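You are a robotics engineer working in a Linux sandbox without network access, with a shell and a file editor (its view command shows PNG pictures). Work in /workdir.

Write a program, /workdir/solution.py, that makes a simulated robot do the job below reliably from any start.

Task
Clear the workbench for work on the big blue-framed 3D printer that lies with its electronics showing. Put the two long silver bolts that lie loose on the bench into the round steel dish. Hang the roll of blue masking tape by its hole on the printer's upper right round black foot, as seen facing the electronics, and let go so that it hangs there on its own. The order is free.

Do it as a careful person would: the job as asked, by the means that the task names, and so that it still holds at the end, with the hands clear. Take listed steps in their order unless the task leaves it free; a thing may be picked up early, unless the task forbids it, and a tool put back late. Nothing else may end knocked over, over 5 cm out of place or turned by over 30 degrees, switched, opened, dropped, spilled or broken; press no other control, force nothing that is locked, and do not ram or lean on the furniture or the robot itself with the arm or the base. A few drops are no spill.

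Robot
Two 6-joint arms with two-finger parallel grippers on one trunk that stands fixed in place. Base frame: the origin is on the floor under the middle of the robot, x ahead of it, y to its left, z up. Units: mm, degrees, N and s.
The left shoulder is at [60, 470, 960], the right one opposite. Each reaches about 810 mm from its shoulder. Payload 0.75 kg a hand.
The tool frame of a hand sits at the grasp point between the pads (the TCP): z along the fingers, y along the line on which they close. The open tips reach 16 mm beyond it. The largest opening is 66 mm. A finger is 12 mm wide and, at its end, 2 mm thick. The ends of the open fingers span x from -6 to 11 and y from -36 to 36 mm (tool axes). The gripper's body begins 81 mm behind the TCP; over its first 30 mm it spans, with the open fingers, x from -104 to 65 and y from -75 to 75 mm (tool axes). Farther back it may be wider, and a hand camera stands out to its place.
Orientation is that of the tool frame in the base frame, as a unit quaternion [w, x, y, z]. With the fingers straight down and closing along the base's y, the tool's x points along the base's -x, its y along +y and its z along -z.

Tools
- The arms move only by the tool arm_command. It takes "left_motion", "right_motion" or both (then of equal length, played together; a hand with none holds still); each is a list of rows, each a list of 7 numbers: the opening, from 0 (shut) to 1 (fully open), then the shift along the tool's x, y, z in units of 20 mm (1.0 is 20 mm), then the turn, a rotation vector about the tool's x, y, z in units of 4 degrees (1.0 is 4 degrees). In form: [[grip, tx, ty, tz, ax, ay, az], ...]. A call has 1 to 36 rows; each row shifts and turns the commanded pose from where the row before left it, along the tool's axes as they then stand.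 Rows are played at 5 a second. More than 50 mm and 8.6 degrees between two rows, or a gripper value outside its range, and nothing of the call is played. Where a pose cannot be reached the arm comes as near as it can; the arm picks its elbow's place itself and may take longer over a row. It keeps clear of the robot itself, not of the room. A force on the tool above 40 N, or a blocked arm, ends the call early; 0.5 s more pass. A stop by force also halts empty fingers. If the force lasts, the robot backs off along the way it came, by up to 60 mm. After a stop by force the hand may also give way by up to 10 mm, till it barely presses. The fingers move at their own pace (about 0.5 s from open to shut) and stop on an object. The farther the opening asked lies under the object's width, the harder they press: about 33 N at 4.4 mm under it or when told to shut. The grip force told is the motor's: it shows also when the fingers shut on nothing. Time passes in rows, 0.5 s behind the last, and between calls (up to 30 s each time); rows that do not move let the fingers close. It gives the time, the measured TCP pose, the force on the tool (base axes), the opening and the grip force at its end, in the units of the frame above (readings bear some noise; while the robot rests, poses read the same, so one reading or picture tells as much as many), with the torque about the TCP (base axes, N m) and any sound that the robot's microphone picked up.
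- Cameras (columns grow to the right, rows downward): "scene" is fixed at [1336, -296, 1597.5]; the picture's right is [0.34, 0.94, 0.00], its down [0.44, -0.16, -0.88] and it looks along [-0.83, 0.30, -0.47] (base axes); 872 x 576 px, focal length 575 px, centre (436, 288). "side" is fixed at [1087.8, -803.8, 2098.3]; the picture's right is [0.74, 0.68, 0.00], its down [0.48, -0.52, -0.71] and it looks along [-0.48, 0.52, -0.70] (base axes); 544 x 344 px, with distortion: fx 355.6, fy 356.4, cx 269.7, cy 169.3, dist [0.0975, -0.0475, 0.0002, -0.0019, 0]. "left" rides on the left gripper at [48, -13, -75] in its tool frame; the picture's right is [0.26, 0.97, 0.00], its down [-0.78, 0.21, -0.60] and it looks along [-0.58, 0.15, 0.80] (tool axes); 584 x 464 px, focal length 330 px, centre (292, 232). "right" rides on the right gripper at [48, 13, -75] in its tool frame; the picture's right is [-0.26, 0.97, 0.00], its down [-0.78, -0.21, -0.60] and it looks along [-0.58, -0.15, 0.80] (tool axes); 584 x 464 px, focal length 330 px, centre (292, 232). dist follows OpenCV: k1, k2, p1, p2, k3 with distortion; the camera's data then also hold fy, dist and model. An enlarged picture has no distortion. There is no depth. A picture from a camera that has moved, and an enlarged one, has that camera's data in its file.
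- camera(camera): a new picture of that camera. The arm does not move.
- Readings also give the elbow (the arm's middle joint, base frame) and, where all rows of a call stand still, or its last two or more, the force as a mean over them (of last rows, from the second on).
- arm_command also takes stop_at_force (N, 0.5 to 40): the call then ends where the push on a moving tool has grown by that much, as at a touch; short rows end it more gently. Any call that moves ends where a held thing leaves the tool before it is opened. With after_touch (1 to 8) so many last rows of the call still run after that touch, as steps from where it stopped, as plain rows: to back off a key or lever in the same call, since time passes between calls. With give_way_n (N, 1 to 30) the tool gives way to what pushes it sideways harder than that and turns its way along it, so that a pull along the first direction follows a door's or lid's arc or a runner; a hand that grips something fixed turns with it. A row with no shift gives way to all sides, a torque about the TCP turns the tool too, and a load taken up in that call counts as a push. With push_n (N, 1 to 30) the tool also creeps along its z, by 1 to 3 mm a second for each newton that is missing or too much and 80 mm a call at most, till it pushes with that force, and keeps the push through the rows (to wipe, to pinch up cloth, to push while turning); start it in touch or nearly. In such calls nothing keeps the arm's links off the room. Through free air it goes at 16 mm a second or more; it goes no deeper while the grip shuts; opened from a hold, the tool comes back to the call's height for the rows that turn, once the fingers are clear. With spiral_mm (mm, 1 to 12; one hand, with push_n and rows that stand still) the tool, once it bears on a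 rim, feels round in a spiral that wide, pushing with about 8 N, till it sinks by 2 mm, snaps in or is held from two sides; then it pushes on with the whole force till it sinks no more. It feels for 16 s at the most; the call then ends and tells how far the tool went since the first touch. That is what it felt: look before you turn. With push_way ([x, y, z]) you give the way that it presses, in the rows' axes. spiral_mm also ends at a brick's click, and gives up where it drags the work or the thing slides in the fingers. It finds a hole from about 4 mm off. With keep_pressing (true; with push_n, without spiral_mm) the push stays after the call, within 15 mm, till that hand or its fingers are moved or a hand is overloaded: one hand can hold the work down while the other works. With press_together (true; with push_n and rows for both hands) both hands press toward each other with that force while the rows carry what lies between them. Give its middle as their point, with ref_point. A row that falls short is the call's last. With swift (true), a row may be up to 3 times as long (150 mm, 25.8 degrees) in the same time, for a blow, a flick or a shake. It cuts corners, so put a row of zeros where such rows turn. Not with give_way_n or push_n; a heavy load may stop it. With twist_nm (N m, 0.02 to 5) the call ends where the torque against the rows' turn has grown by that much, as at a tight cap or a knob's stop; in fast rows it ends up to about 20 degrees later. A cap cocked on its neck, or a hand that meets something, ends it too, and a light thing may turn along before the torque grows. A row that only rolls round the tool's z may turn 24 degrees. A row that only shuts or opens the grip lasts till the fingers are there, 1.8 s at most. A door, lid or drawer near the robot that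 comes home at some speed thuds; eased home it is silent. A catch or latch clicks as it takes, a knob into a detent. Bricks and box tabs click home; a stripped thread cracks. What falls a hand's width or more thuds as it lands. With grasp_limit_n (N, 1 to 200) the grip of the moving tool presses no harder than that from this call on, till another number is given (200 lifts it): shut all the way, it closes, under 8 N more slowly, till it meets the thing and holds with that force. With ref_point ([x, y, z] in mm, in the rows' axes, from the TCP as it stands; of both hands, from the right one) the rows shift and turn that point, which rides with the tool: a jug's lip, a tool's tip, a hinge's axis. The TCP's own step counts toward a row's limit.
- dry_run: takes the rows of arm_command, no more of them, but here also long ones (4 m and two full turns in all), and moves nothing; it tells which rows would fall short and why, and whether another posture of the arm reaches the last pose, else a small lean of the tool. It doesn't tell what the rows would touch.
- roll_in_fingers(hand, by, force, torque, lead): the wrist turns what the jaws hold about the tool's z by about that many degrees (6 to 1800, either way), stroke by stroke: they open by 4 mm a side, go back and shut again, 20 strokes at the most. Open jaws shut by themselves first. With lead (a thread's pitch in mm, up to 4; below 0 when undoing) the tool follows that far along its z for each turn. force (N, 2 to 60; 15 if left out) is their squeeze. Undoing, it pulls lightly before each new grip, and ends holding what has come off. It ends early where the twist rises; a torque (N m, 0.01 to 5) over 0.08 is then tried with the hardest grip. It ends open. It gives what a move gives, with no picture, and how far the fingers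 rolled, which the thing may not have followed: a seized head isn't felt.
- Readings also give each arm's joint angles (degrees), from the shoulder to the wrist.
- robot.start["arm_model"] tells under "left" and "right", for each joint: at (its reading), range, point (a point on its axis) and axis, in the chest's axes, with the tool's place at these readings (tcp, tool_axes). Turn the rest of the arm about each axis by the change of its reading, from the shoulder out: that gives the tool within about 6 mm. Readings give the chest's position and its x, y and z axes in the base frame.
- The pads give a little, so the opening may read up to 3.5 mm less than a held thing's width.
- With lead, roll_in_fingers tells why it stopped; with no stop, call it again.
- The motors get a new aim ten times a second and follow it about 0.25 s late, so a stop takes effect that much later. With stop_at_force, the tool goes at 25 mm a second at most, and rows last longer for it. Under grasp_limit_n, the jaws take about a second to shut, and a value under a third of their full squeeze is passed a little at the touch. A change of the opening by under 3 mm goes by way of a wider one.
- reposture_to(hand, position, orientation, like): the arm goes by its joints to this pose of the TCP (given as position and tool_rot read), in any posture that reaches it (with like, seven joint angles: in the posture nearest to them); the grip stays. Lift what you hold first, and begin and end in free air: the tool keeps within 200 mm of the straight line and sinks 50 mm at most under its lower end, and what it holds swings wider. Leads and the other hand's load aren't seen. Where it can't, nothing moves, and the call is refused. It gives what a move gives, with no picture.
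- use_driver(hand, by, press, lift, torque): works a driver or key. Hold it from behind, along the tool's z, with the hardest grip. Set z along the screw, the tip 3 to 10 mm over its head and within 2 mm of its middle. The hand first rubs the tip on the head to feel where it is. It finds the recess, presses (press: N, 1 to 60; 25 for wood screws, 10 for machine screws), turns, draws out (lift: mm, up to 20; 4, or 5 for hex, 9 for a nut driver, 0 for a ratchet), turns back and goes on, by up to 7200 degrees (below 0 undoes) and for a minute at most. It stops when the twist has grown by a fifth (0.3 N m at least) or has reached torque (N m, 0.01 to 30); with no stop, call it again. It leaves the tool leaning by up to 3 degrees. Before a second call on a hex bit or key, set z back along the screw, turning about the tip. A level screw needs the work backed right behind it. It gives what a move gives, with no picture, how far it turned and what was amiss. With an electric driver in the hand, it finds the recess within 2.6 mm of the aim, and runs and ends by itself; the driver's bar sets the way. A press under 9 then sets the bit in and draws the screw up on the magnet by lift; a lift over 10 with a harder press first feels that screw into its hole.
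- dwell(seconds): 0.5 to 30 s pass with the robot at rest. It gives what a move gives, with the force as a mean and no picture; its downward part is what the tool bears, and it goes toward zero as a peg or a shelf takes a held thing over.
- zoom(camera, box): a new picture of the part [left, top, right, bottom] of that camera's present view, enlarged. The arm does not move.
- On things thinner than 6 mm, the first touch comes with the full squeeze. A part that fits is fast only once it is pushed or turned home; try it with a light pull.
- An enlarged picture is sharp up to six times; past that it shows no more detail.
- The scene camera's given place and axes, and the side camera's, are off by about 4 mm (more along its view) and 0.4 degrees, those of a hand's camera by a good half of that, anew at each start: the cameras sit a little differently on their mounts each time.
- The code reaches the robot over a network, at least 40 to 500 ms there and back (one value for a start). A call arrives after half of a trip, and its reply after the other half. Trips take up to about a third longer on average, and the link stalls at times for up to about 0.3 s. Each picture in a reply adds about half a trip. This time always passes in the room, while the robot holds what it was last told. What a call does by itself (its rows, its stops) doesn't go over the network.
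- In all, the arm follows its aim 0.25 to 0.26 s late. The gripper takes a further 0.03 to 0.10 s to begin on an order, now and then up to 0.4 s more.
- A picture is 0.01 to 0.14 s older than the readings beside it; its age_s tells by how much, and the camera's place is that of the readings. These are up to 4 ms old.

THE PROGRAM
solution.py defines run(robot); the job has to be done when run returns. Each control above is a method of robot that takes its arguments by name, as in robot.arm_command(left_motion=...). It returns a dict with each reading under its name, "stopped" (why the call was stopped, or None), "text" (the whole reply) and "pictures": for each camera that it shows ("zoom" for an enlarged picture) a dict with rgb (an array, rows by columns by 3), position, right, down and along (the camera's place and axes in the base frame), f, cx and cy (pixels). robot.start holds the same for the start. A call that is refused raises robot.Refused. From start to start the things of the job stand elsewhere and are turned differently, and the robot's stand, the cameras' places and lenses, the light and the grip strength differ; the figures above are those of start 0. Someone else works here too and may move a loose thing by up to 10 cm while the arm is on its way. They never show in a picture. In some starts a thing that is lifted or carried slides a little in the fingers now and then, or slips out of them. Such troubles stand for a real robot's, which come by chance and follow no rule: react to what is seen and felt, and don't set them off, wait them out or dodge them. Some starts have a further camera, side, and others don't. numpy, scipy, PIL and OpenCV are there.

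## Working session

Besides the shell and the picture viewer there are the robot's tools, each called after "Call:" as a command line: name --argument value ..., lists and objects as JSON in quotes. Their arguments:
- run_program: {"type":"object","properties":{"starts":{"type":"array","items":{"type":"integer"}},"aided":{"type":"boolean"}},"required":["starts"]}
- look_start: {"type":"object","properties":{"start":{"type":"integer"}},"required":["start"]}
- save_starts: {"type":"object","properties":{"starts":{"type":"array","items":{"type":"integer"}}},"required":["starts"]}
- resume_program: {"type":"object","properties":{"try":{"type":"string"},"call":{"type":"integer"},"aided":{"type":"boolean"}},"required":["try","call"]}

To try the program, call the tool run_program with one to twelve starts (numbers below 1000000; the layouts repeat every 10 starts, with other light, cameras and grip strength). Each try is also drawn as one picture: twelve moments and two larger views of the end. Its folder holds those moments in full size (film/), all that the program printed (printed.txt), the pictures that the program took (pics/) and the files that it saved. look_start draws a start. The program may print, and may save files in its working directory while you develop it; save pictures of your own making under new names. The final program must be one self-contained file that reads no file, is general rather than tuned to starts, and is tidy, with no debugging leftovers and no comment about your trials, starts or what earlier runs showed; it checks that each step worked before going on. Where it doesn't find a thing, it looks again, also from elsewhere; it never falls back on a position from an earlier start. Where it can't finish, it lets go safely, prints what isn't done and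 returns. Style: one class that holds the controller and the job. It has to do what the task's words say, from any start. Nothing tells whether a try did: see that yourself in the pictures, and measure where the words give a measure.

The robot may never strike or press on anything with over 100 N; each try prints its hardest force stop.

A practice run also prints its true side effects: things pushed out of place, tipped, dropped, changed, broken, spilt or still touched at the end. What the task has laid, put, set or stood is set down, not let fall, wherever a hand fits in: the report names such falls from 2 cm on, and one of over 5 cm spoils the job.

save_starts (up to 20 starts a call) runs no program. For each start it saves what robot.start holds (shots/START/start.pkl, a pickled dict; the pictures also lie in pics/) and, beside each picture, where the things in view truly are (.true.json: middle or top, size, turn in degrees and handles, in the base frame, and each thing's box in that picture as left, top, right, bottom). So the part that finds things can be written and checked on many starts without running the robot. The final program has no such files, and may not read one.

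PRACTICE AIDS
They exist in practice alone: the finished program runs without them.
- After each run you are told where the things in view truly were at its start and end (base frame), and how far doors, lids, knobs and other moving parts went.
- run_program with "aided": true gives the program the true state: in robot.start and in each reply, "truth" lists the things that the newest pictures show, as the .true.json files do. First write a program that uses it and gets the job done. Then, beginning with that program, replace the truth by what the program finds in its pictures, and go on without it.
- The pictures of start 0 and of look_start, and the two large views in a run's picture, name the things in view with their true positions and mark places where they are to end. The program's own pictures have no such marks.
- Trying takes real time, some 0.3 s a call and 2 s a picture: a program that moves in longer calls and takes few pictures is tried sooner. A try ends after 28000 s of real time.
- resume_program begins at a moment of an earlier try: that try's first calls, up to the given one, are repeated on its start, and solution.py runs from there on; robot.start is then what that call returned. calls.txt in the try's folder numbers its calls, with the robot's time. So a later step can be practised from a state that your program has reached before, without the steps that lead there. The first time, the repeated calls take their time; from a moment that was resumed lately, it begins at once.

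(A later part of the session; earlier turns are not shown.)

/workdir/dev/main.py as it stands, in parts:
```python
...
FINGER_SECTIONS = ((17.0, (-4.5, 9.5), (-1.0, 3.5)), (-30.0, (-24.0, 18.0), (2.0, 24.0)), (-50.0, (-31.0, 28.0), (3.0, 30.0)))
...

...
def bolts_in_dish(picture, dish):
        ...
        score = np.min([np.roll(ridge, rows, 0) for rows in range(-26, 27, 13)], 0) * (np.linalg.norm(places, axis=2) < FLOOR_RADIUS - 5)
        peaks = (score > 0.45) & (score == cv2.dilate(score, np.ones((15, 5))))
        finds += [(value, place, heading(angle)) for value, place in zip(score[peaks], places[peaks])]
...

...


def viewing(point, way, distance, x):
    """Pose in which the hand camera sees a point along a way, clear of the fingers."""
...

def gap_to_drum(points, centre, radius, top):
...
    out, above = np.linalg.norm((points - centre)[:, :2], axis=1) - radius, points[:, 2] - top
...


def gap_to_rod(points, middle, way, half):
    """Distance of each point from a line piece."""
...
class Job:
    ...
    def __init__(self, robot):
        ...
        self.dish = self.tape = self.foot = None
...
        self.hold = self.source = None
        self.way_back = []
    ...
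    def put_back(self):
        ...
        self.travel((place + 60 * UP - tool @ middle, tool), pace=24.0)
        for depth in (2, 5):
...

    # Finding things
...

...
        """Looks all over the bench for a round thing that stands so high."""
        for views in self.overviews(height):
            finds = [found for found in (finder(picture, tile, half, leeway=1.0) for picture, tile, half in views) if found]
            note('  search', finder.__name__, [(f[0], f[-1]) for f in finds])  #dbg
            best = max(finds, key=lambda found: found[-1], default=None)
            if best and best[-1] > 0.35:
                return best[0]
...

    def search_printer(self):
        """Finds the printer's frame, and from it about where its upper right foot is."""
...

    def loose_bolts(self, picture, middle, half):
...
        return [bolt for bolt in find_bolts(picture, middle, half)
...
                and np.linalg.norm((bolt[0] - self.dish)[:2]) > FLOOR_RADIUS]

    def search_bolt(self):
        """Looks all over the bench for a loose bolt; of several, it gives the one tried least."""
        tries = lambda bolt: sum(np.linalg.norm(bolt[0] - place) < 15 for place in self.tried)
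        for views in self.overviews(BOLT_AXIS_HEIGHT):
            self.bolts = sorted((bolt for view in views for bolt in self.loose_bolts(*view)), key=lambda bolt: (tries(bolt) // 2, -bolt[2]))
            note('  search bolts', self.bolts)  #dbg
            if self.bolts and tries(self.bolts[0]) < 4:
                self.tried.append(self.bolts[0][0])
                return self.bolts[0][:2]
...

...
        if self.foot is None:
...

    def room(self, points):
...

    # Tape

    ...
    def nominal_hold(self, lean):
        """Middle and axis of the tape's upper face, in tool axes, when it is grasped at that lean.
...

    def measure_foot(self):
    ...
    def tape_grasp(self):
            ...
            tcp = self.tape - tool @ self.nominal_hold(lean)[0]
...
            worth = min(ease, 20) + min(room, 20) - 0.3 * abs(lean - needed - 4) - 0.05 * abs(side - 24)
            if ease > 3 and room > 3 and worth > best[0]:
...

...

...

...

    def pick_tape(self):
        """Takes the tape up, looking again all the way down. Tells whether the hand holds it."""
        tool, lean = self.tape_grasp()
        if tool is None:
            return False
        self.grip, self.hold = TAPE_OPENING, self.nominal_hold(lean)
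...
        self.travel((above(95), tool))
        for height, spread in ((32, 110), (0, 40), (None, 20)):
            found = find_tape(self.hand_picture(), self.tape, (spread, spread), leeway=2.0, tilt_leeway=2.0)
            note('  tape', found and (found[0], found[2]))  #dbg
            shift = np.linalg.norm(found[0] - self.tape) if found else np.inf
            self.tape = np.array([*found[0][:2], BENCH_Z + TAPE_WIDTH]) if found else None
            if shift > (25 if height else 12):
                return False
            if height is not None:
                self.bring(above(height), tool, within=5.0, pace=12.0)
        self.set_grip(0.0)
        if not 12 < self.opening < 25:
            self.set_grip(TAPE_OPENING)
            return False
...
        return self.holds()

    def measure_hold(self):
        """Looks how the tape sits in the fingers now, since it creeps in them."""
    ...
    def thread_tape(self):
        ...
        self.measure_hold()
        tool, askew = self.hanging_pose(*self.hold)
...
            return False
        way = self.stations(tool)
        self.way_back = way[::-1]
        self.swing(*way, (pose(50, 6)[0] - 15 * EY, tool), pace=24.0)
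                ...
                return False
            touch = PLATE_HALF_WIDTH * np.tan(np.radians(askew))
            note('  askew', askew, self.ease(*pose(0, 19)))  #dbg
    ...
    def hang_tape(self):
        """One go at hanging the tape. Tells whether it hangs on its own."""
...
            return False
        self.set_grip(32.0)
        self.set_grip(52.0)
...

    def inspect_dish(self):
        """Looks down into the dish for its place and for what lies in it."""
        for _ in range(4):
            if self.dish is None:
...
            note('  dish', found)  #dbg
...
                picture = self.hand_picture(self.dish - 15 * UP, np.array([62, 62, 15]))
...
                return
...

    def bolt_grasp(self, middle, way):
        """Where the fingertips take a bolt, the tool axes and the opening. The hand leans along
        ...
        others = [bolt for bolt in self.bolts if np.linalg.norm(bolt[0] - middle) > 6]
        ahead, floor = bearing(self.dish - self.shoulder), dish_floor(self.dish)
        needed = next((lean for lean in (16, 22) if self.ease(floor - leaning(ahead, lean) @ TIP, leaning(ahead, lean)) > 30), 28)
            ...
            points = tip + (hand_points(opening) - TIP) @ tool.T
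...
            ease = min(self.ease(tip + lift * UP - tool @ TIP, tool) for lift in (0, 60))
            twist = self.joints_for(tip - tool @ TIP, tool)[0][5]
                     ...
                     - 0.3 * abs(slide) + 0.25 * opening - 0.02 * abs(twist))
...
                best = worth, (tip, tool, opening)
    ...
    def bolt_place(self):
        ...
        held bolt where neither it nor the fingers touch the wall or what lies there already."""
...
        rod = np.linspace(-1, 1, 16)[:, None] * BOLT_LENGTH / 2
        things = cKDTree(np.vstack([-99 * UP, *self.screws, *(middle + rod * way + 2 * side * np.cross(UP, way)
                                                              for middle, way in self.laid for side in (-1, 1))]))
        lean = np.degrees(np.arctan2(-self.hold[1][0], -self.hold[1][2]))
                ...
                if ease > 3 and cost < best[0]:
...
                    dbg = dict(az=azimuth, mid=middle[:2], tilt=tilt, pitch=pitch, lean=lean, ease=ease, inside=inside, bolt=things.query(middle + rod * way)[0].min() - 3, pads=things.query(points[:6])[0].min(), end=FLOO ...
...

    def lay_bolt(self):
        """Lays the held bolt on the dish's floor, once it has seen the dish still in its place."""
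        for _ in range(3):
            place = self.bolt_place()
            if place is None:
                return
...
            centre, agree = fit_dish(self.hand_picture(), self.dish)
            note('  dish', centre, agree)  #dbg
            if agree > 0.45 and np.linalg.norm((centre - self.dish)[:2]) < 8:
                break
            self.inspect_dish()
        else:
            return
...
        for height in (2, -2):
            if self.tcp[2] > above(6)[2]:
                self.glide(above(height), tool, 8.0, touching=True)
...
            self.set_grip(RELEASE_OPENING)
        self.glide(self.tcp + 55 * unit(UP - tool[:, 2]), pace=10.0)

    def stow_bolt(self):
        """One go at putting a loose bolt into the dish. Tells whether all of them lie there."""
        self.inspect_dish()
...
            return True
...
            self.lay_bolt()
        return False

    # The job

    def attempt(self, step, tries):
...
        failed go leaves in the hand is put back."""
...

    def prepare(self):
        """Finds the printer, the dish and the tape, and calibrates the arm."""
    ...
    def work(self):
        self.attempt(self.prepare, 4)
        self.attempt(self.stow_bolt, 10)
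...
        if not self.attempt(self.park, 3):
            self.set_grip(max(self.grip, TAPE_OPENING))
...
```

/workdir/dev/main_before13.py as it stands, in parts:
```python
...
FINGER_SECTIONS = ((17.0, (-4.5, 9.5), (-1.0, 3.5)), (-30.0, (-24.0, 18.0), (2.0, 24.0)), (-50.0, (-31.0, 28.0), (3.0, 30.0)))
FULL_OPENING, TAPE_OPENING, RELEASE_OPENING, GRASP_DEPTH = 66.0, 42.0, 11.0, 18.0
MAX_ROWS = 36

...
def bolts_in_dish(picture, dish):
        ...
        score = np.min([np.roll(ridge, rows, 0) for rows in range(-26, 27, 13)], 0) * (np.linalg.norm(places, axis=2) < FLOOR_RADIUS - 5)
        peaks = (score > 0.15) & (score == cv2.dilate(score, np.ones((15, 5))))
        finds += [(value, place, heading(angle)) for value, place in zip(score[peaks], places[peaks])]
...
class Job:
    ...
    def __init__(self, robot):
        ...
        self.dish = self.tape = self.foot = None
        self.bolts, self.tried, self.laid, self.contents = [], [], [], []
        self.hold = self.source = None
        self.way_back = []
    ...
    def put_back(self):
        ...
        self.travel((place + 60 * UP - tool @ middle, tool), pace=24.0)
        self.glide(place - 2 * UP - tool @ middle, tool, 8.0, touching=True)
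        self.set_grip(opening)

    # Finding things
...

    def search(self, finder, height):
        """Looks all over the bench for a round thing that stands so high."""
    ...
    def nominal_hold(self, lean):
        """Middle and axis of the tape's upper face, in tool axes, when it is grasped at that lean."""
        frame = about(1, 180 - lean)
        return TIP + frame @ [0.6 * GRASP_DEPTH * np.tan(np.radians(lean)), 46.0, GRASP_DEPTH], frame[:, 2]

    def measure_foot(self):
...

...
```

```bash
cd /workdir; cp dev/main.py dev/main_before13.py; cat > /tmp/e1.py <<'EOF'
exec(open('/workdir/dev/ed.py').read())
rep("peaks = (score > 0.15)", "peaks = (score > 0.45)")
rep("FULL_OPENING, TAPE_OPENING, RELEASE_OPENING, GRASP_DEPTH = 66.0, 42.0, 11.0, 18.0\nMAX_ROWS = 36",
    "FULL_OPENING, TAPE_OPENING, RELEASE_OPENING = 66.0, 42.0, 11.0\nMAX_ROWS, MAX_ASKEW = 36, 12")
rep("""        self.bolts, self.tried, self.laid, self.contents = [], [], [], []
""", """        self.bolts, self.tried, self.laid, self.screws = [], [], [], []
        self.released = 0
""")
rep("""        self.glide(place - 2 * UP - tool @ middle, tool, 8.0, touching=True)
        self.set_grip(opening)
""", """        for depth in (2, 5):
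            self.glide(place - depth * UP - tool @ middle, tool, 8.0, touching=True)
            if (self.tcp + self.tool @ middle - place)[2] < 6:
                return self.set_grip(opening)
        raise InterruptedError("what the hand holds does not come down onto the bench")
""")
cut("    def search(self, finder, height):", "    def search_printer(self):", '''    def search(self, name, finder, height):
        """Looks all over the bench for a round thing that stands so high."""
        for views in self.overviews(height):
            finds = [found for found in (finder(picture, tile, half, leeway=1.0) for picture, tile, half in views) if found]
            note('  search', finder.__name__, [(f[0], f[-1]) for f in finds])  #dbg
            best = max(finds, key=lambda found: found[-1], default=None)
            if best and best[-1] > 0.35:
                return best[0]
        raise LookupError(name)

''')
cut("    def loose_bolts(self", "    # Tape\n", '''    def loose_bolts(self, picture, middle, half):
        """The bolts on the bench in a picture, without what is in the dish, of the printer or out of reach."""
        return [bolt for bolt in find_bolts(picture, middle, half)
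                if np.linalg.norm((bolt[0] - self.shoulder)[:2]) < BOLT_REACH and self.printer_room(bolt[0][None]) > 20
                and np.linalg.norm((bolt[0] - self.dish)[:2]) > FLOOR_RADIUS]

    def search_bolt(self):
        """Looks all over the bench for a loose bolt; of several, it gives the one tried least."""
        tries = lambda bolt: sum(np.linalg.norm(bolt[0] - place) < 15 for place in self.tried)
        for views in self.overviews(BOLT_AXIS_HEIGHT):
            self.bolts = sorted((bolt for view in views for bolt in self.loose_bolts(*view)), key=lambda bolt: (tries(bolt) // 2, -bolt[2]))
            note('  search bolts', self.bolts)  #dbg
            if self.bolts and tries(self.bolts[0]) < 4:
                self.tried.append(self.bolts[0][0])
                return self.bolts[0][:2]
        raise LookupError("a loose bolt")

    def printer_room(self, points):
        """Least distance of points from the printer and the belt ends that stick out of it."""
        if self.foot is None:
            return np.inf
        frame = np.maximum(self.foot[1] - 27 - points[:, 1], self.foot[0] - 10 - points[:, 0]).min()
        return min(frame, *(gap_to_rod(points, self.foot + belt, EY, 50.0).min() - 12 for belt in BELTS_FROM_FOOT))

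    def room(self, points):
        """Least distance of points from the printer and the dish."""
        return min(self.printer_room(points), gap_to_drum(points, self.dish, DISH_RADIUS, BENCH_Z + DISH_HEIGHT))

''')
cut("def gap_to_drum(", "def gap_to_rod(", '''def gap_to_drum(points, centre, radius, top):
    """Least distance of points from an upright cylinder that stands on the bench, if it stands there."""
    if centre is None:
        return np.inf
    out, above = np.linalg.norm((points - centre)[:, :2], axis=1) - radius, points[:, 2] - top
    return np.where((out > 0) & (above > 0), np.hypot(out, above), np.maximum(out, above)).min()


''')
rep("""        frame = about(1, 180 - lean)
        return TIP + frame @ [0.6 * GRASP_DEPTH * np.tan(np.radians(lean)), 46.0, GRASP_DEPTH], frame[:, 2]
""", """        frame, depth = about(1, 180 - lean), np.interp(lean, [28, 44], [18.0, 12.0])
        return TIP + frame @ [0.6 * depth * np.tan(np.radians(lean)), 46.0, depth], frame[:, 2]
""")
rep('''"""Middle and axis of the tape's upper face, in tool axes, when it is grasped at that lean."""''',
    '''"""Middle and axis of the tape's upper face, in tool axes, when it is grasped at that lean.
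        Leaning fingers reach in less deep, or their taper would wring the tape round."""''')
rep("""            ease, room = self.ease(tcp, tool), self.room(tcp + hand_points(TAPE_OPENING) @ tool.T)
""", """            hand = tcp + hand_points(TAPE_OPENING) @ tool.T
            ease, room = self.ease(tcp, tool), min(self.room(hand + height * way_up(tool)) for height in range(0, 70, 15))
""")
rep('''def viewing(point''', '''def way_up(tool):
    """The way, per mm of height, by which a leaning hand comes down to the tape and takes it up."""
    return UP - 0.3 * heading(bearing(tool[:, 2]))


def viewing(point''')
cut("    def pick_tape(self):", "    def measure_hold(self):", '''    def clear_spot(self):
        """The nearest place on the bench from which the gripped tape can go up without meeting anything."""
        ring = self.tape + TAPE_RADIUS * spokes(UP, 36)
        load = np.vstack([ring, ring - TAPE_WIDTH * UP, self.tcp + hand_points(self.opening) @ self.tool.T])

        def worth(shift):
            aside = min(self.room(load + 8 * UP + share * shift) for share in (0.3, 0.6, 1.0))
            above = min(self.room(load + shift + height * way_up(self.tool)) for height in range(0, 100, 10))
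            return min(aside, 6) + min(above, 12) + min(self.ease(self.tcp + shift, self.tool), 3) - 0.05 * np.linalg.norm(shift)

        return self.tape + max((distance * heading(way) for distance in range(0, 121, 15) for way in range(0, 360, 20)), key=worth)

    def pick_tape(self):
        """Takes the tape up, looking again all the way down. Tells whether the hand holds it."""
        tool, lean = self.tape_grasp()
        if tool is None:
            return False
        self.grip, self.hold = TAPE_OPENING, self.nominal_hold(lean)
        above = lambda height: self.tape - tool @ self.hold[0] + height * way_up(tool)
        self.travel((above(95), tool))
        for height, spread in ((32, 110), (0, 40), (None, 20)):
            found = find_tape(self.hand_picture(), self.tape, (spread, spread), leeway=2.0, tilt_leeway=2.0)
            note('  tape', found and (found[0], found[2]))  #dbg
            shift = np.linalg.norm(found[0] - self.tape) if found else np.inf
            self.tape = np.array([*found[0][:2], BENCH_Z + TAPE_WIDTH]) if found else None
            if shift > (25 if height else 12):
                return False
            if height is not None:
                self.bring(above(height), tool, within=5.0, pace=12.0)
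        self.set_grip(0.0)
        if not 12 < self.opening < 25:
            self.set_grip(TAPE_OPENING)
            return False
        spot = self.clear_spot()
        note('  spot', spot - self.tape)  #dbg
        shift, self.tape, self.source = spot - self.tape, None, (spot, self.tool, TAPE_OPENING)
        if shift.any():
            self.glide(self.tcp + 10 * UP, pace=8.0)
            self.glide(self.tcp + shift, pace=10.0)
        self.glide(self.tcp + 85 * way_up(tool), pace=10.0)
        return self.holds()

''')
rep("""        tool, askew = self.hanging_pose(*self.hold)
        way = self.stations(tool)
""", """        tool, askew = self.hanging_pose(*self.hold)
        if askew > MAX_ASKEW:
            return False
        way = self.stations(tool)
""")
rep("""            touch = PLATE_HALF_WIDTH""", """            if askew > MAX_ASKEW:
                return False
            touch = PLATE_HALF_WIDTH""")
rep("""        if not ((self.tape is not None or self.search_tape()) and self.pick_tape() and self.thread_tape()):
            return False
""", """        if self.tape is None:
            self.tape = self.search("the tape", find_tape, TAPE_WIDTH)
        if not (self.pick_tape() and self.thread_tape()):
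            return False
""")
cut("    def inspect_dish(self):", "    def bolt_grasp(", '''    def inspect_dish(self):
        """Looks down into the dish for its place and for what lies in it."""
        for _ in range(4):
            if self.dish is None:
                self.dish = self.search("the dish", find_dish, DISH_HEIGHT)
            guess, pose = self.dish, self.view_of(self.dish, 270.0)
            self.travel(pose or self.home)
            found = find_dish(self.hand_picture(), guess, (110, 110))
            note('  dish', found)  #dbg
            self.dish = found[0] if found else None
            if found and np.linalg.norm(self.dish - guess) < 25:
                picture = self.hand_picture(self.dish - 15 * UP, np.array([62, 62, 15]))
                self.screws, self.laid = screws_in_dish(picture, self.dish), bolts_in_dish(picture, self.dish)
                return
        raise LookupError("the dish")

''')
rep("bearing(self.dish - self.shoulder), self.dish + (FLOOR_HEIGHT - DISH_HEIGHT) * UP", "bearing(self.dish - self.shoulder), dish_floor(self.dish)")
rep("""            room = min(self.room(points), *(gap_to_rod(points, *b[:2], BOLT_LENGTH / 2).min() - 4 for b in others), 8)
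""", """            room = min(self.room(points), gap_to_drum(points, self.tape, TAPE_RADIUS, BENCH_Z + TAPE_WIDTH), 8,
                       *(max(gap_to_rod(points, *bolt[:2], BOLT_LENGTH / 2).min() - 4, 1) for bolt in others))
""")
rep("            if ease > 1 and worth > best[0]:", "            if ease > 1 and room > 0 and worth > best[0]:")
rep("""        floor = np.array([*self.dish[:2], BENCH_Z + FLOOR_HEIGHT + BOLT_AXIS_HEIGHT])
        rim = DISH_HEIGHT - FLOOR_HEIGHT - BOLT_AXIS_HEIGHT
""", """        floor, rim = dish_floor(self.dish), DISH_HEIGHT - FLOOR_HEIGHT - BOLT_AXIS_HEIGHT
""")
rep("""*self.contents, *(middle + rod * way + 2 * side * np.cross(UP, way)
                                                                for middle""", """*self.screws, *(middle + rod * way + 2 * side * np.cross(UP, way)
                                                              for middle""")
cut("    def lay_bolt(self):", "    def prepare(self):", '''    def lay_bolt(self):
        """Lays the held bolt on the dish's floor, once it has seen the dish still in its place."""
        for _ in range(3):
            place = self.bolt_place()
            if place is None:
                return
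            tool, middle = place
            above = lambda height: dish_floor(self.dish) + middle + height * UP - tool @ self.hold[0]
            self.travel((above(46) - middle, tool), pace=28.0)
            centre, agree = fit_dish(self.hand_picture(), self.dish)
            note('  dish', centre, agree)  #dbg
            if agree > 0.45 and np.linalg.norm((centre - self.dish)[:2]) < 8:
                break
            self.inspect_dish()
        else:
            return
        self.bring(above(36), tool, pace=10.0)
        for height in (2, -2):
            if self.tcp[2] > above(6)[2]:
                self.glide(above(height), tool, 8.0, touching=True)
        if self.tcp[2] < above(14)[2]:
            self.released += self.holds()
            self.set_grip(RELEASE_OPENING)
        self.glide(self.tcp + 55 * unit(UP - tool[:, 2]), pace=10.0)

    def stow_bolt(self):
        """One go at putting a loose bolt into the dish. Tells whether all of them lie there."""
        self.inspect_dish()
        if min(len(self.laid), self.released) >= BOLT_COUNT:
            return True
        if self.pick_bolt(*self.search_bolt()):
            self.lay_bolt()
        return False

    # The job

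    def attempt(self, step, tries):
        """Repeats a step till it tells that it worked, or has twice searched in vain. What a
        failed go leaves in the hand is put back."""
        searches = 2
        while tries and searches:
            tries -= 1
            try:
                if self.holds():
                    self.put_back()
                if step():
                    return True
            except (InterruptedError, self.robot.Refused) as trouble:
                print("Interrupted:", trouble)
            except LookupError as missing:
                print("Not found:", missing)
                searches -= 1
        return False

''')
rep("best = cost, (tool, middle, way)", "best = cost, (tool, middle)")
rep("""            self.search_dish()
        return self.search_tape() and self.calibrate()
""", """            self.dish = self.search("the dish", find_dish, DISH_HEIGHT)
        self.tape = self.search("the tape", find_tape, TAPE_WIDTH)
        return self.calibrate()
""")
rep("""        hung = self.foot is not None and self.attempt(self.measure_foot, 3) and self.attempt(self.hang_tape, 8)
        stowed = self.attempt(self.stow_bolt, 10)
""", """        self.attempt(self.stow_bolt, 10)
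        hung = self.foot is not None and self.attempt(self.measure_foot, 3) and self.attempt(self.hang_tape, 10)
        stowed = self.attempt(self.stow_bolt, 4) or len(self.laid) >= BOLT_COUNT
""")
save()
EOF
python3 /tmp/e1.py && dev/build.sh && python3 -m pyflakes solution.py; cd dev; sed -i 's/J.contents=dish_contents/J.screws=screws_in_dish/; s/J.contents/J.screws/g; s/tool,m,w=J.bolt_place(); J.laid.append((m,w))/tool,m=J.bolt_place(); J.laid.append((m,unit(np.cross(tool[:,1],UP))))/' t19.py; python3 t19.py
```

```text
660 [-28. -23.   0.] [30. 42.  0.]
== 0 0
  grasp 30.0 10 0 0 26 8 32.5 16
  place 5.3 {'az': 90, 'mid': [30.0, -0.0], 'tilt': 20, 'pitch': 0, 'lean': 10.0, 'ease': 28.6, 'inside': 9.8, 'bolt': 6.5, 'pads': 5.9, 'end': 10.5}
    0.6
  grasp 100.0 16 0 0 26 8 45.2 16
  place 7.7 {'az': 330, 'mid': [-16.5, -28.6], 'tilt': 10, 'pitch': 0, 'lean': 16.0, 'ease': 24.7, 'inside': 4.3, 'bolt': 7.1, 'pads': 4.4, 'end': 8.1}
    0.6
== 0 50
  grasp 30.0 10 0 0 26 8 32.5 22
  place 5.6 {'az': 90, 'mid': [30.0, -0.0], 'tilt': 20, 'pitch': 0, 'lean': 10.0, 'ease': 24.7, 'inside': 9.8, 'bolt': 6.5, 'pads': 5.9, 'end': 10.5}
    0.6
  grasp 100.0 22 0 0 26 8 46.5 22
  place 10.1 {'az': 330, 'mid': [-16.5, -28.6], 'tilt': 10, 'pitch': 0, 'lean': 22.0, 'ease': 21.6, 'inside': 2.5, 'bolt': 7.1, 'pads': 4.4, 'end': 8.1}
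    0.5
== 50 0
  grasp 30.0 10 0 0 26 8 32.5 28
  place 5.9 {'az': 90, 'mid': [30.0, -0.0], 'tilt': 30, 'pitch': 0, 'lean': 10.0, 'ease': 23.9, 'inside': 10.4, 'bolt': 6.5, 'pads': 6.8, 'end': 10.5}
    0.5
  grasp 100.0 28 0 0 26 8 48.1 28
  place 12.7 {'az': 0, 'mid': [0.0, -36.0], 'tilt': 20, 'pitch': 0, 'lean': 28.0, 'ease': 23.6, 'inside': 1.7, 'bolt': 10.0, 'pads': 7.1, 'end': 5.5}
    0.5
== 50 100
  grasp 30.0 10 0 0 26 8 32.5 28
  place 9.6 {'az': 90, 'mid': [30.0, -0.0], 'tilt': 30, 'pitch': 0, 'lean': 10.0, 'ease': 12.9, 'inside': 10.4, 'bolt': 6.5, 'pads': 6.8, 'end': 10.5}
    0.5
  grasp 100.0 28 0 0 26 8 48.1 28
  place 17.5 {'az': 10, 'mid': [6.3, -35.5], 'tilt': 20, 'pitch': 0, 'lean': 28.0, 'ease': 13.2, 'inside': 1.7, 'bolt': 6.1, 'pads': 8.2, 'end': 5.5}
    0.5
python3.13: No module named pyflakes
```

Call:
run_program --starts '[27,17,10,102]' --aided true

```text
start 27: the program ran to its end; ended at 271 s after 139 calls; force stops 0; side effects: none; picture: runs/013_start27/film.png
truly, at the start (base frame, mm): 40 mm M5 bolt middle [487.0, -319.0, 849.0], turned 179.0 degrees; bolt dish middle [660.0, -180.0, 866.0], turned -90.0 degrees; 40 mm M5 bolt middle [450.0, -211.0, 849.0], turned 40.0 degrees; masking tape middle [620.0, 0.0, 857.0], turned -90.0 degrees; belt end middle [569.0, 676.0, 1266.0], turned to 0.0 degrees (shut 0.0, open 85.0); jumper bag middle [443.0, 783.0, 848.0], turned -90.0 degrees; belt end middle [569.0, 685.0, 909.0], turned to 0.0 degrees (shut 0.0, open 85.0); precision screwdriver middle [521.0, 735.0, 853.0], turned -39.0 degrees; hex driver middle [577.0, 792.0, 856.0], turned 10.0 degrees; 3D printer middle [581.0, 400.0, 1066.0], turned -90.0 degrees; hex driver middle [702.0, 825.0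, 855.0], turned -4.0 degrees
truly, at the end (base frame, mm): 40 mm M5 bolt middle [694.0, -185.0, 862.0], turned -87.0 degrees; bolt dish middle [659.0, -182.0, 866.0], turned -89.0 degrees; 40 mm M5 bolt middle [668.0, -220.0, 863.0], turned 11.0 degrees; masking tape middle [335.0, 191.0, 1261.0], turned -91.0 degrees; belt end middle [569.0, 676.0, 1266.0], turned to 0.0 degrees (shut 0.0, open 85.0); jumper bag middle [443.0, 783.0, 848.0], turned -90.0 degrees; belt end middle [569.0, 685.0, 909.0], turned to 0.0 degrees (shut 0.0, open 85.0); precision screwdriver middle [521.0, 735.0, 853.0], turned -39.0 degrees; hex driver middle [577.0, 792.0, 856.0], turned 10.0 degrees; 3D printer middle [581.0, 400.0, 1066.0], turned -90.0 degrees; hex driver middle [702.0, 825.0, 855.0], turned -4.0 degrees
truly, parts that move: belt end turns from 0 (shut) to 85 (open) degrees: 0 at the start, 0 to 0 on the way, 0 at the end; belt end turns from 0 (shut) to 85 (open) degrees: 0 at the start, 0 to 0 on the way, 0 at the end; belt end turns from 0 (shut) to 85 (open) degrees: -0 at the start, -0 to -0 on the way, -0 at the end; belt end turns from 0 (shut) to 85 (open) degrees: -0 at the start, -0 to -0 on the way, -0 at the end; belt end turns from 0 (shut) to 85 (open) degrees: 0 at the start, 0 to 0 on the way, 0 at the end; upper right motor pulley turns from 0 (shut) to 360 (open) degrees: -0 at the start, -0 to -0 on the way, -0 at the end; printer power switch turns from -11 (shut) to 11 (open) degrees: -11 at the start, -11 to -11 on the way, -11 at the end; tweezers leg turns from 0 (shut) to 4 (open) degrees: -0 at the start, -0 to -0 on the way, -0 at the end
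Done: both bolts lie in the dish and the tape hangs on the foot.

start 17: the program ran to its end; ended at 450 s after 233 calls; force stops 0; side effects: none; picture: runs/013_start17/film.png
truly, at the start (base frame, mm): 40 mm M5 bolt middle [487.0, -319.0, 849.0], turned 179.0 degrees; bolt dish middle [660.0, -180.0, 866.0], turned -90.0 degrees; 40 mm M5 bolt middle [450.0, -211.0, 849.0], turned 40.0 degrees; masking tape middle [620.0, 0.0, 857.0], turned -90.0 degrees; jumper bag middle [443.0, 783.0, 848.0], turned -90.0 degrees; belt end middle [569.0, 685.0, 909.0], turned to 0.0 degrees (shut 0.0, open 85.0); precision screwdriver middle [521.0, 735.0, 853.0], turned -39.0 degrees; hex driver middle [577.0, 792.0, 856.0], turned 10.0 degrees; 3D printer middle [581.0, 400.0, 1066.0], turned -90.0 degrees; hex driver middle [702.0, 825.0, 855.0], turned -4.0 degrees
truly, at the end (base frame, mm): 40 mm M5 bolt middle [691.0, -166.0, 862.0], turned -73.0 degrees; bolt dish middle [661.0, -181.0, 866.0], turned -90.0 degrees; 40 mm M5 bolt middle [675.0, -216.0, 863.0], turned 22.0 degrees; masking tape middle [337.0, 190.0, 1261.0], turned -91.0 degrees; jumper bag middle [443.0, 783.0, 848.0], turned -90.0 degrees; belt end middle [569.0, 685.0, 909.0], turned to 0.0 degrees (shut 0.0, open 85.0); precision screwdriver middle [521.0, 735.0, 853.0], turned -39.0 degrees; hex driver middle [577.0, 792.0, 856.0], turned 10.0 degrees; 3D printer middle [581.0, 400.0, 1066.0], turned -90.0 degrees; hex driver middle [702.0, 825.0, 855.0], turned -4.0 degrees
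truly, parts that move: belt end turns from 0 (shut) to 85 (open) degrees: 0 at the start, 0 to 0 on the way, 0 at the end; tweezers leg turns from 0 (shut) to 4 (open) degrees: -0 at the start, -0 to -0 on the way, -0 at the end; belt end turns from 0 (shut) to 85 (open) degrees: -0 at the start, -0 to -0 on the way, -0 at the end; belt end turns from 0 (shut) to 85 (open) degrees: 0 at the start, 0 to 0 on the way, 0 at the end; belt end turns from 0 (shut) to 85 (open) degrees: -0 at the start, -0 to -0 on the way, -0 at the end; upper right motor pulley turns from 0 (shut) to 360 (open) degrees: -0 at the start, -0 to -0 on the way, -0 at the end; printer power switch turns from -11 (shut) to 11 (open) degrees: -11 at the start, -11 to -11 on the way, -11 at the end; bit case lid turns from 0 (shut) to 163 (open) degrees: 163 at the start, 163 to 163 on the way, 163 at the end
Not found: a loose bolt
Not found: a loose bolt
Not found: a loose bolt
Not found: a loose bolt
Done: both bolts lie in the dish and the tape hangs on the foot.

start 10: the program ran to its end; ended at 257 s after 121 calls; force stops 0; side effects: none; picture: runs/013_start10/film.png
truly, at the start (base frame, mm): 40 mm M5 bolt middle [569.0, -456.0, 849.0], turned 25.0 degrees; bolt dish middle [610.0, -280.0, 866.0], turned -90.0 degrees; 40 mm M5 bolt middle [384.0, -249.0, 849.0], turned 63.0 degrees; masking tape middle [570.0, -100.0, 857.0], turned -90.0 degrees; belt end middle [519.0, 576.0, 1266.0], turned to 0.0 degrees (shut 0.0, open 85.0); jumper bag middle [393.0, 683.0, 848.0], turned -90.0 degrees; hex driver middle [527.0, 692.0, 856.0], turned 10.0 degrees; precision screwdriver middle [471.0, 635.0, 853.0], turned -39.0 degrees; hex driver middle [652.0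, 725.0, 855.0], turned -4.0 degrees
truly, at the end (base frame, mm): 40 mm M5 bolt middle [645.0, -279.0, 863.0], turned 90.0 degrees; bolt dish middle [610.0, -282.0, 866.0], turned -90.0 degrees; 40 mm M5 bolt middle [610.0, -321.0, 863.0], turned -1.0 degrees; masking tape middle [287.0, 92.0, 1261.0], turned -97.0 degrees; belt end middle [519.0, 576.0, 1266.0], turned to 0.0 degrees (shut 0.0, open 85.0); jumper bag middle [393.0, 683.0, 848.0], turned -90.0 degrees; hex driver middle [527.0, 692.0, 856.0], turned 10.0 degrees; precision screwdriver middle [471.0, 635.0, 853.0], turned -39.0 degrees; hex driver middle [652.0, 725.0, 855.0], turned -4.0 degrees
truly, parts that move: belt end turns from 0 (shut) to 85 (open) degrees: 0 at the start, 0 to 0 on the way, 0 at the end; belt end turns from 0 (shut) to 85 (open) degrees: -0 at the start, -0 to -0 on the way, -0 at the end; belt end turns from 0 (shut) to 85 (open) degrees: 0 at the start, 0 to 0 on the way, 0 at the end; belt end turns from 0 (shut) to 85 (open) degrees: -0 at the start, -0 to -0 on the way, -0 at the end; tweezers leg turns from 0 (shut) to 4 (open) degrees: -0 at the start, -0 to -0 on the way, -0 at the end; upper right motor pulley turns from 0 (shut) to 360 (open) degrees: -0 at the start, -0 to -0 on the way, -0 at the end; printer power switch turns from -11 (shut) to 11 (open) degrees: -11 at the start, -11 to -11 on the way, -11 at the end; bit case lid turns from 0 (shut) to 163 (open) degrees: 163 at the start, 163 to 163 on the way, 163 at the end
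Done: both bolts lie in the dish and the tape hangs on the foot.

start 102: the program ran to its end; ended at 255 s after 140 calls; force stops 1, the hardest at 40 N; side effects: none; picture: runs/013_start102/film.png
truly, at the start (base frame, mm): 40 mm M5 bolt middle [579.0, -413.0, 849.0], turned -117.0 degrees; bolt dish middle [610.0, -280.0, 866.0], turned -90.0 degrees; 40 mm M5 bolt middle [385.0, -239.0, 849.0], turned 175.0 degrees; masking tape middle [570.0, -100.0, 857.0], turned -90.0 degrees; jumper bag middle [393.0, 683.0, 848.0], turned -90.0 degrees; hex driver middle [527.0, 692.0, 856.0], turned 10.0 degrees; precision screwdriver middle [471.0, 635.0, 853.0], turned -39.0 degrees; belt end middle [519.0, 585.0, 909.0], turned to 0.0 degrees (shut 0.0, open 85.0); hex driver middle [652.0, 725.0, 855.0], turned -4.0 degrees
truly, at the end (base frame, mm): 40 mm M5 bolt middle [594.0, -312.0, 863.0], turned 161.0 degrees; bolt dish middle [610.0, -279.0, 866.0], turned -90.0 degrees; 40 mm M5 bolt middle [645.0, -281.0, 862.0], turned -91.0 degrees; masking tape middle [287.0, 93.0, 1261.0], turned -97.0 degrees; jumper bag middle [393.0, 683.0, 848.0], turned -90.0 degrees; hex driver middle [527.0, 692.0, 856.0], turned 10.0 degrees; precision screwdriver middle [471.0, 635.0, 853.0], turned -39.0 degrees; belt end middle [519.0, 585.0, 909.0], turned to 0.0 degrees (shut 0.0, open 85.0); hex driver middle [652.0, 725.0, 855.0], turned -4.0 degrees
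truly, parts that move: belt end turns from 0 (shut) to 85 (open) degrees: 0 at the start, 0 to 0 on the way, 0 at the end; tweezers leg turns from 0 (shut) to 4 (open) degrees: -0 at the start, -0 to -0 on the way, -0 at the end; belt end turns from 0 (shut) to 85 (open) degrees: -0 at the start, -0 to -0 on the way, -0 at the end; belt end turns from 0 (shut) to 85 (open) degrees: -0 at the start, -0 to -0 on the way, -0 at the end; belt end turns from 0 (shut) to 85 (open) degrees: 0 at the start, 0 to 0 on the way, 0 at the end; upper right motor pulley turns from 0 (shut) to 360 (open) degrees: -0 at the start, -0 to -0 on the way, -0 at the end; printer power switch turns from -11 (shut) to 11 (open) degrees: -11 at the start, -11 to -11 on the way, -11 at the end; bit case lid turns from 0 (shut) to 163 (open) degrees: 163 at the start, 163 to 163 on the way, 163 at the end
Done: both bolts lie in the dish and the tape hangs on the foot.
```

```bash
cd /workdir; dev/sm.py 013; grep -h -E "rod|spot|  dish" runs/013_start*/log.txt | sed -e 's/array//g; s/np.float..//g' | cut -c1-90 | head -120
```

```text
== 013_start10
  T[570,-100,857]/0 cal [0.6 0.4 0.9 0.7 1.4] g(16 0 0 26 8 35) g(16 0 0 26 8 36) w5.6 place5.79 g(16 0 0 26 8 26) g(16 0 0 26 8 27) w5.8 place8.87 FOOT [290.9 88.6 1282.9] tape grasp 40.0 24 20 w18.4 h24 h14 askew 0 28.1 h14 h15 h15 off [0.9 2.4 -1.6] T[287,92,1261]/95 hung [4.2 1.1 -3.3] [-57.1 -0.9 -4.7] 0.39
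== 013_start102
  T[570,-100,857]/0 cal [0.3 0.2 0.3 0.6 1.] g(16 0 0 26 8 27) g(16 0 0 26 8 27) NOBOLT g(10 0 0 26 8 29) g(10 0 0 26 8 28) STOP stopped in row 1 right hand: the force on the tool passed its limit at 40 N the readi w5.1 place6.22 g(16 0 0 26 8 34) g(16 0 0 26 8 37) w6.1 place9.79 FOOT [279.2 90.6 1281.1] tape grasp 40.0 24 20 w18.3 h24 h22 askew 0 25.94 h21 h22 h22 off [1.8 1. -1.7] T[287,93,1261]/95 hung [3.5 1.2 -3.2] [-57.1 1. -5.2] 0.47
== 013_start17
  T[620,0,857]/0 cal [0.2 0.3 0.1 0.4 0.2] g(16 0 0 26 8 28) g(16 0 0 26 8 28) w5.6 place9.64 TEXT stopped in row 9 right hand: the held thing left the tool; the commanded pose is now  STOP stopped in row 9 right hand: the held thing left the tool; the commanded pose is now  g(16 0 0 26 8 27) g(16 0 0 26 8 27) w5.8 place21.01 S0 S0 S0 S0 S0 S0 S0 S0 S0 S0 S0 S0 S0 S0 S0 S0 FOOT [335.7 190.4 1281.4] tape grasp 30.62 44 46 w19.2 h42 h42 askew 0 14.87 h41 h41 h41 off [0.6 -0.8 -1.5] T[337,190,1261]/95 hung [4.7 -1.6 -3.2] [-57. -1.8 -5.4] 0.69 S0 S0 S0 S0 S0 S0 S0 S0 S0 S0 S0 S0 S0 S0 S0 S0
== 013_start27
  T[620,0,857]/0 cal [0.6 0.7 0.2 0.3 0.3] g(16 0 0 26 8 28) g(16 0 0 26 8 28) NOBOLT g(22 0 0 26 8 26) g(22 0 0 26 8 25) w4.8 place10.2 g(16 0 0 26 8 27) g(16 0 0 26 8 27) w5.6 place23.96 FOOT [335.1 190.5 1278.9] tape grasp 32.54 44 44 w19.0 h46 h41 askew 4 17.41 h40 h41 h40 off [0.8 0.9 0.3] T[335,191,1261]/95 hung [2.8 -2. -2.8] [-57. -2.1 -5.4] 0.67
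  dish (([ 612.8, -281. ,  887.6]), (0.8))
  dish [ 613.9 -280.4  888.2] 1.0
  dish (([ 612.6, -281. ,  888. ]), (0.8829809))
    rod 1.0 [35.   5.5  0. ] 90.0
  dish [ 613.2 -281.1  887.2] 0.95
  dish (([ 612.6, -282.7,  887.9]), (0.8272112))
    rod 0.96 [34.5  8.5  0. ] 90.0
    rod 0.68 [ -0.5 -39.    0. ] 0.0
  spot [0. 0. 0.]
  dish (([ 612.6, -282.7,  888.3]), (0.8037383))
    rod 0.93 [35.  8.  0.] 90.0
    rod 0.68 [ -2. -39.   0.] 0.0
  dish (([ 603.4, -283.9,  889.3]), (0.8172043))
  dish (([ 603.3, -284.2,  889.1]), (0.75490195))
  dish [ 602.8 -283.5  888.1] 0.94
  dish (([ 603. , -284. ,  889.3]), (0.8311691))
    rod 0.75 [35. -3.  0.] 90.0
  dish [ 605.1 -283.3  888.6] 0.95
  dish (([ 604.1, -283.4,  889.7]), (0.9067577))
    rod 0.84 [-19.  -31.3   0. ] 159.0
    rod 0.76 [35.  -0.5  0. ] 90.0
  spot [0. 0. 0.]
  dish (([ 603.7, -283.6,  889.1]), (0.82828283))
    rod 0.88 [-19.5 -31.    0. ] 162.0
    rod 0.75 [35.   4.5  0. ] 90.0
  dish (([ 659.8, -184.1,  889.2]), (0.7583333))
  dish [ 660.  -182.7  888.1] 0.95
  dish (([ 660. , -183.8,  889.3]), (0.76666665))
    rod 0.59 [32.9 17.   0. ] 108.0
  dish [ 661.6 -183.   888.9] 1.0
  dish (([ 660.3, -185.1,  889.2]), (0.8537924))
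    rod 0.74 [ 19.  -32.9   0. ] 21.0
    rod 0.59 [33.2 15.1  0. ] 105.0
  dish (([ 660.4, -185. ,  888.9]), (0.831741))
    rod 0.78 [ 19.  -32.9   0. ] 21.0
    rod 0.6 [34.  12.2  0. ] 105.0
  spot [0. 0. 0.]
  dish (([ 660.6, -185.4,  889. ]), (0.74336284))
    rod 0.77 [ 15.8 -34.1   0. ] 21.0
    rod 0.57 [33.9 12.7  0. ] 105.0
  dish (([ 660.5, -185.4,  889. ]), (0.825))
    rod 0.77 [ 19.5 -32.7   0. ] 21.0
    rod 0.6 [34.  14.3  0. ] 105.0
  dish (([ 658.8, -183.7,  888.5]), (0.84000003))
  dish (([ 658.5, -183.5,  888.4]), (0.90990984))
  dish [ 658.  -183.7  887.8] 0.85
  dish (([ 658.3, -183.6,  888.9]), (0.76046515))
    rod 0.69 [36.3 -4.1  0. ] 93.0
  dish [ 658.3 -181.9  888.8] 0.96
  dish (([ 657.4, -185.7,  888.8]), (0.80575037))
    rod 0.66 [36.7 -2.1  0. ] 93.0
    rod 0.58 [  8.1 -38.1   0. ] 12.0
  spot [0. 0. 0.]
  dish (([ 657.4, -185.3,  888.8]), (0.8181819))
    rod 0.66 [36.1 -1.6  0. ] 93.0
    rod 0.56 [  7.6 -38.3   0. ] 12.0
```

View /workdir/runs/013_start17/film.png

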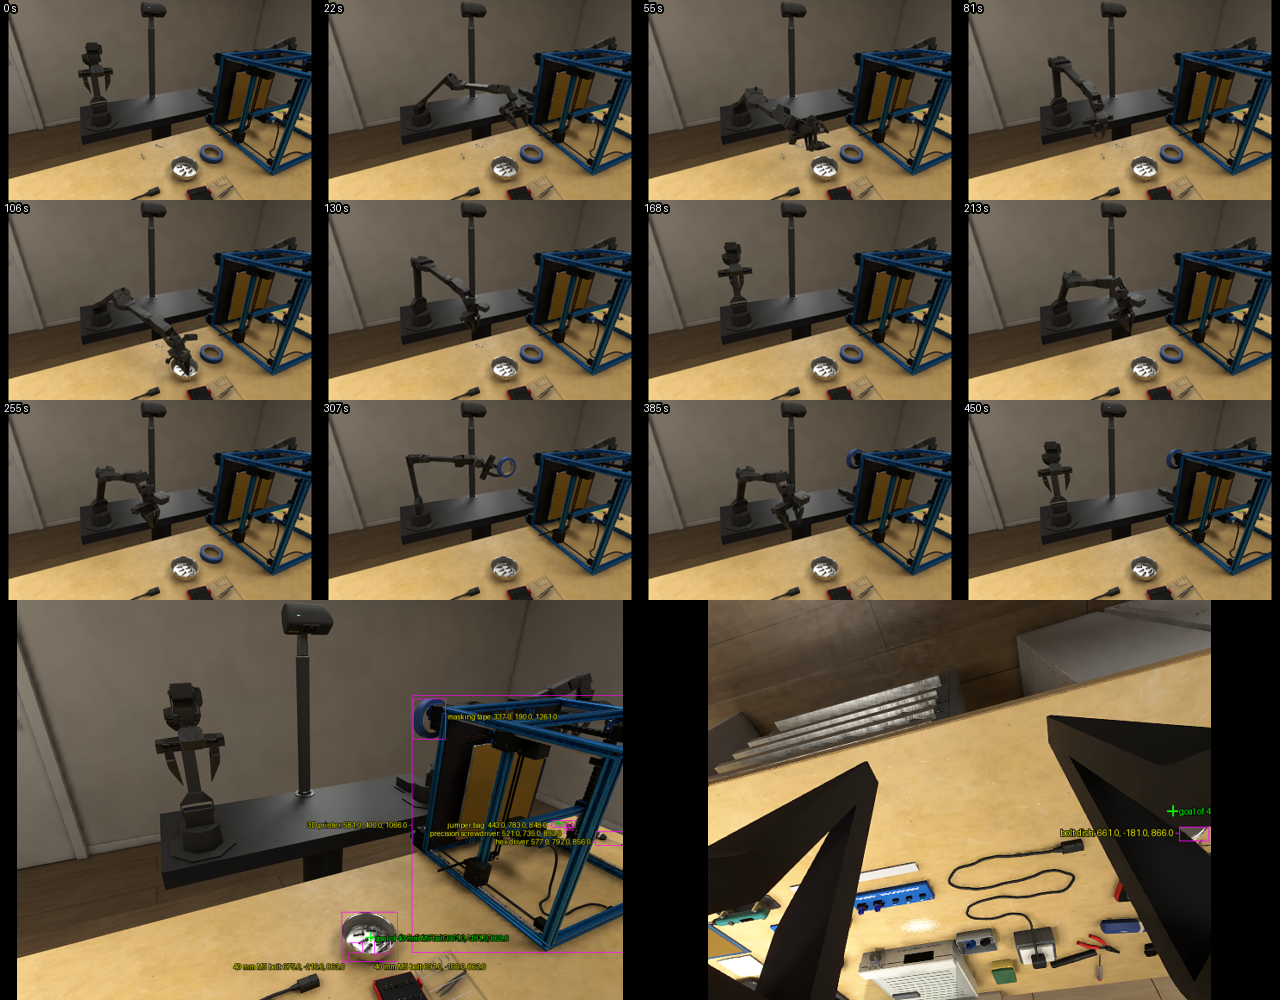

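```bash
cd /workdir; W=230 dev/l.sh 013_start17 | grep -n -B14 -A8 "held thing" | head -60; echo; W=250 dev/l.sh 013_start102 | grep -n -B8 -A6 "STOP"
```

```text
63- bolts [(([488.6, -322. , 848.4]), ([-1., 0., -0.]), 0.68)]
64- grasp 358.27 16 0 0 26 8 28.49 28
65- move 9 p [486.3 -322.7 883.8] err [-0.3 -0.7 -0.9] [0. -0. -0.1] F [-8.3, -3.4, 1.8] w 25.9 q [22 17 104 -9 45 29] t 85.0
66- pic 47 right camera pick_bolt  tape[620, 0, 857]/-90/0
67- bolts [(([490. , -321.7, 848.4]), ([-1., 0., 0.]), 0.64)]
68- move 8 p [486.9 -323.3 863.2] err [-1.1 -1.6 2.5] [-0. 0.2 -0.3] F [-0.2, 0.5, 11.5] w 25.8 q [22 19 105 -10 42 30] t 88.9
69- grip 0.0 w 5.6 p [488.5 -323. 863.3]
70- move 9 p [486.7 -324.7 926.2] err [-1.8 -1.7 -1.] [0.1 -0. -0.4] F [-0.8, -0.5, -8.9] w 5.6 q [22 13 101 -8 51 28] t 93.1
71- place 9.64 {'az': 90, 'mid': ([33., -0.]), 'tilt': 30, 'pitch': 0, 'lean': (16.45), 'ease': (15.14), 'inside': (7.21), 'bolt': (6.96), 'pads': (6.46), 'end': (8.05)}
72- move 22 p [652.7 -185.8 914.2] err [0.3 -0.2 -7.1] [-0.3 0.5 0.2] F [-15.7, -8.4, -0.2] w 5.1 q [25 45 55 5 47 -72] t 99.0
73- pic 52 right camera lay_bolt  tape[620, 0, 857]/-90/0
74- dish [660. -182.7 888.1] 0.95
75- move 7 p [684.4 -186. 903.8] err [-1. -0.4 -7.5] [-0.5 0.9 0.2] F [-27.6, -10.5, -0.7] w 5.1 q [23 55 38 5 55 -73] t 101.7
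76- move 3 p [687.2 -186.9 912.6] err [1.8 -1.3 1.3] [0.1 -0.1 -0.2] F [33.0, 13.7, 0.6] w 5.1 q [23 54 38 5 54 -73] t 103.2
77: TEXT stopped in row 9 (right hand): the held thing left the tool; the commanded pose is now the measured one
78: STOP stopped in row 9 (right hand): the held thing left the tool; the commanded pose is now the measured one [-9.4, -4.0, -0.2]
79- move 8 p [687. -185.1 879.6] err [1.6 0.4 2.3] [-0. -0.4 0.3] F [-9.4, -4.0, -0.2] w 0.0 q [23 55 42 6 49 -74] t 105.6
80- grip 11.0 w 11.1 p [686.7 -184.7 879.6]
81- move 10 p [672.4 -193.1 942.6] err [-0.6 -0.2 10.4] [0.6 -0.6 0.1] F [26.6, 11.4, -0.6] w 11.1 q [23 47 46 6 52 -74] t 110.1
82- move 15 p [586.5 -227.5 1064.6] err [-2.1 -0. 7.7] [0.5 -0.7 0.1] F [-2.5, -1.4, -9.1] w 11.1 q [23 33 43 4 82 -3] t 114.4
83- pic 59 right camera inspect_dish  tape[620, 0, 857]/-90/0
84- dish (([660. , -183.8, 889.3]), np.float32(0.76))
85- pic 60 right camera inspect_dish  tape[620, 0, 857]/-90/0
86- pic 61 right zoom inspect_dish  tape[620, 0, 857]/-90/0

83- move 13 p [418.2 -305.4 949.5] err [-1.1 -0.3 -1.4] [-0.3 -0. 0.2] F [3.1, 1.1, 6.5] w 26.0 q [26 4 107 -4 59 20] t 98.5
84- pic 60 right camera pick_bolt  tape[570, -100, 857]/-90/0
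85- bolts [(([422.2, -308.2, 848.4]), ([-1. , -0.1, -0.]), 0.72)]
86- grasp 7.26 10 0 0 26 8 28.85 16
87- move 8 p [421.8 -309.3 883.5] err [-0. -1.1 -0.8] [-0.1 -0.1 0.] F [4.2, 2.5, 6.1] w 26.0 q [26 10 113 -4 47 21] t 102.0
88- pic 62 right camera pick_bolt  tape[570, -100, 857]/-90/0
89- bolts [(([422.6, -308.2, 848.4]), ([-1. , -0.1, -0.]), 0.73)]
90- move 8 p [423.6 -310.2 861.8] err [1.3 -2. 1.6] [0. -0.2 0.1] F [2.8, 1.7, 12.0] w 26.0 q [25 13 114 -5 43 21] t 105.6
91: STOP stopped in row 1 (right hand): the force on the tool passed its limit at 40 N (the readings are from after the stop); the commanded pose is now the measured one [-1.4, -1.2, 2.2]
92- grip 0.0 w 5.1 p [424.1 -310.8 863.1]
93- move 9 p [422.8 -310.8 927.5] err [-1.3 -0.1 0.5] [0.5 0.2 -0.1] F [-1.1, 0.0, -9.7] w 5.1 q [25 6 109 -4 55 20] t 110.2
94- place 6.22 {'az': 90, 'mid': ([33., -0.]), 'tilt': 20, 'pitch': 0, 'lean': (10.44), 'ease': (29.81), 'inside': (6.88), 'bolt': (6.96), 'pads': (6.39), 'end': (8.05)}
95- move 20 p [600.3 -282.6 919.6] err [2. 0.5 -2.6] [0.3 0.3 -0.] F [-19.8, -5.3, -3.5] w 5.0 q [18 32 74 6 53 -77] t 115.5
96- pic 68 right camera lay_bolt  tape[570, -100, 857]/-90/0
97- dish [602.8 -283.5 888.1] 0.94
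```

```bash
cd /workdir; cat > /tmp/e2.py <<'EOF'
exec(open('/workdir/dev/ed.py').read())
rep("        self.released = 0\n", "        self.lifted = 0\n")
rep("""            self.released += self.holds()
""", "")
rep("min(len(self.laid), self.released)", "min(len(self.laid), self.lifted)")
rep("""        if self.pick_bolt(*self.search_bolt()):
""", """        if self.pick_bolt(*self.search_bolt()):
            self.lifted += 1
""")
rep("        self.bring(above(36), tool, pace=10.0)\n", "        self.glide(above(38), tool, 10.0)\n")
save()
EOF
python3 /tmp/e2.py && dev/build.sh
```

```text
(no output)
```

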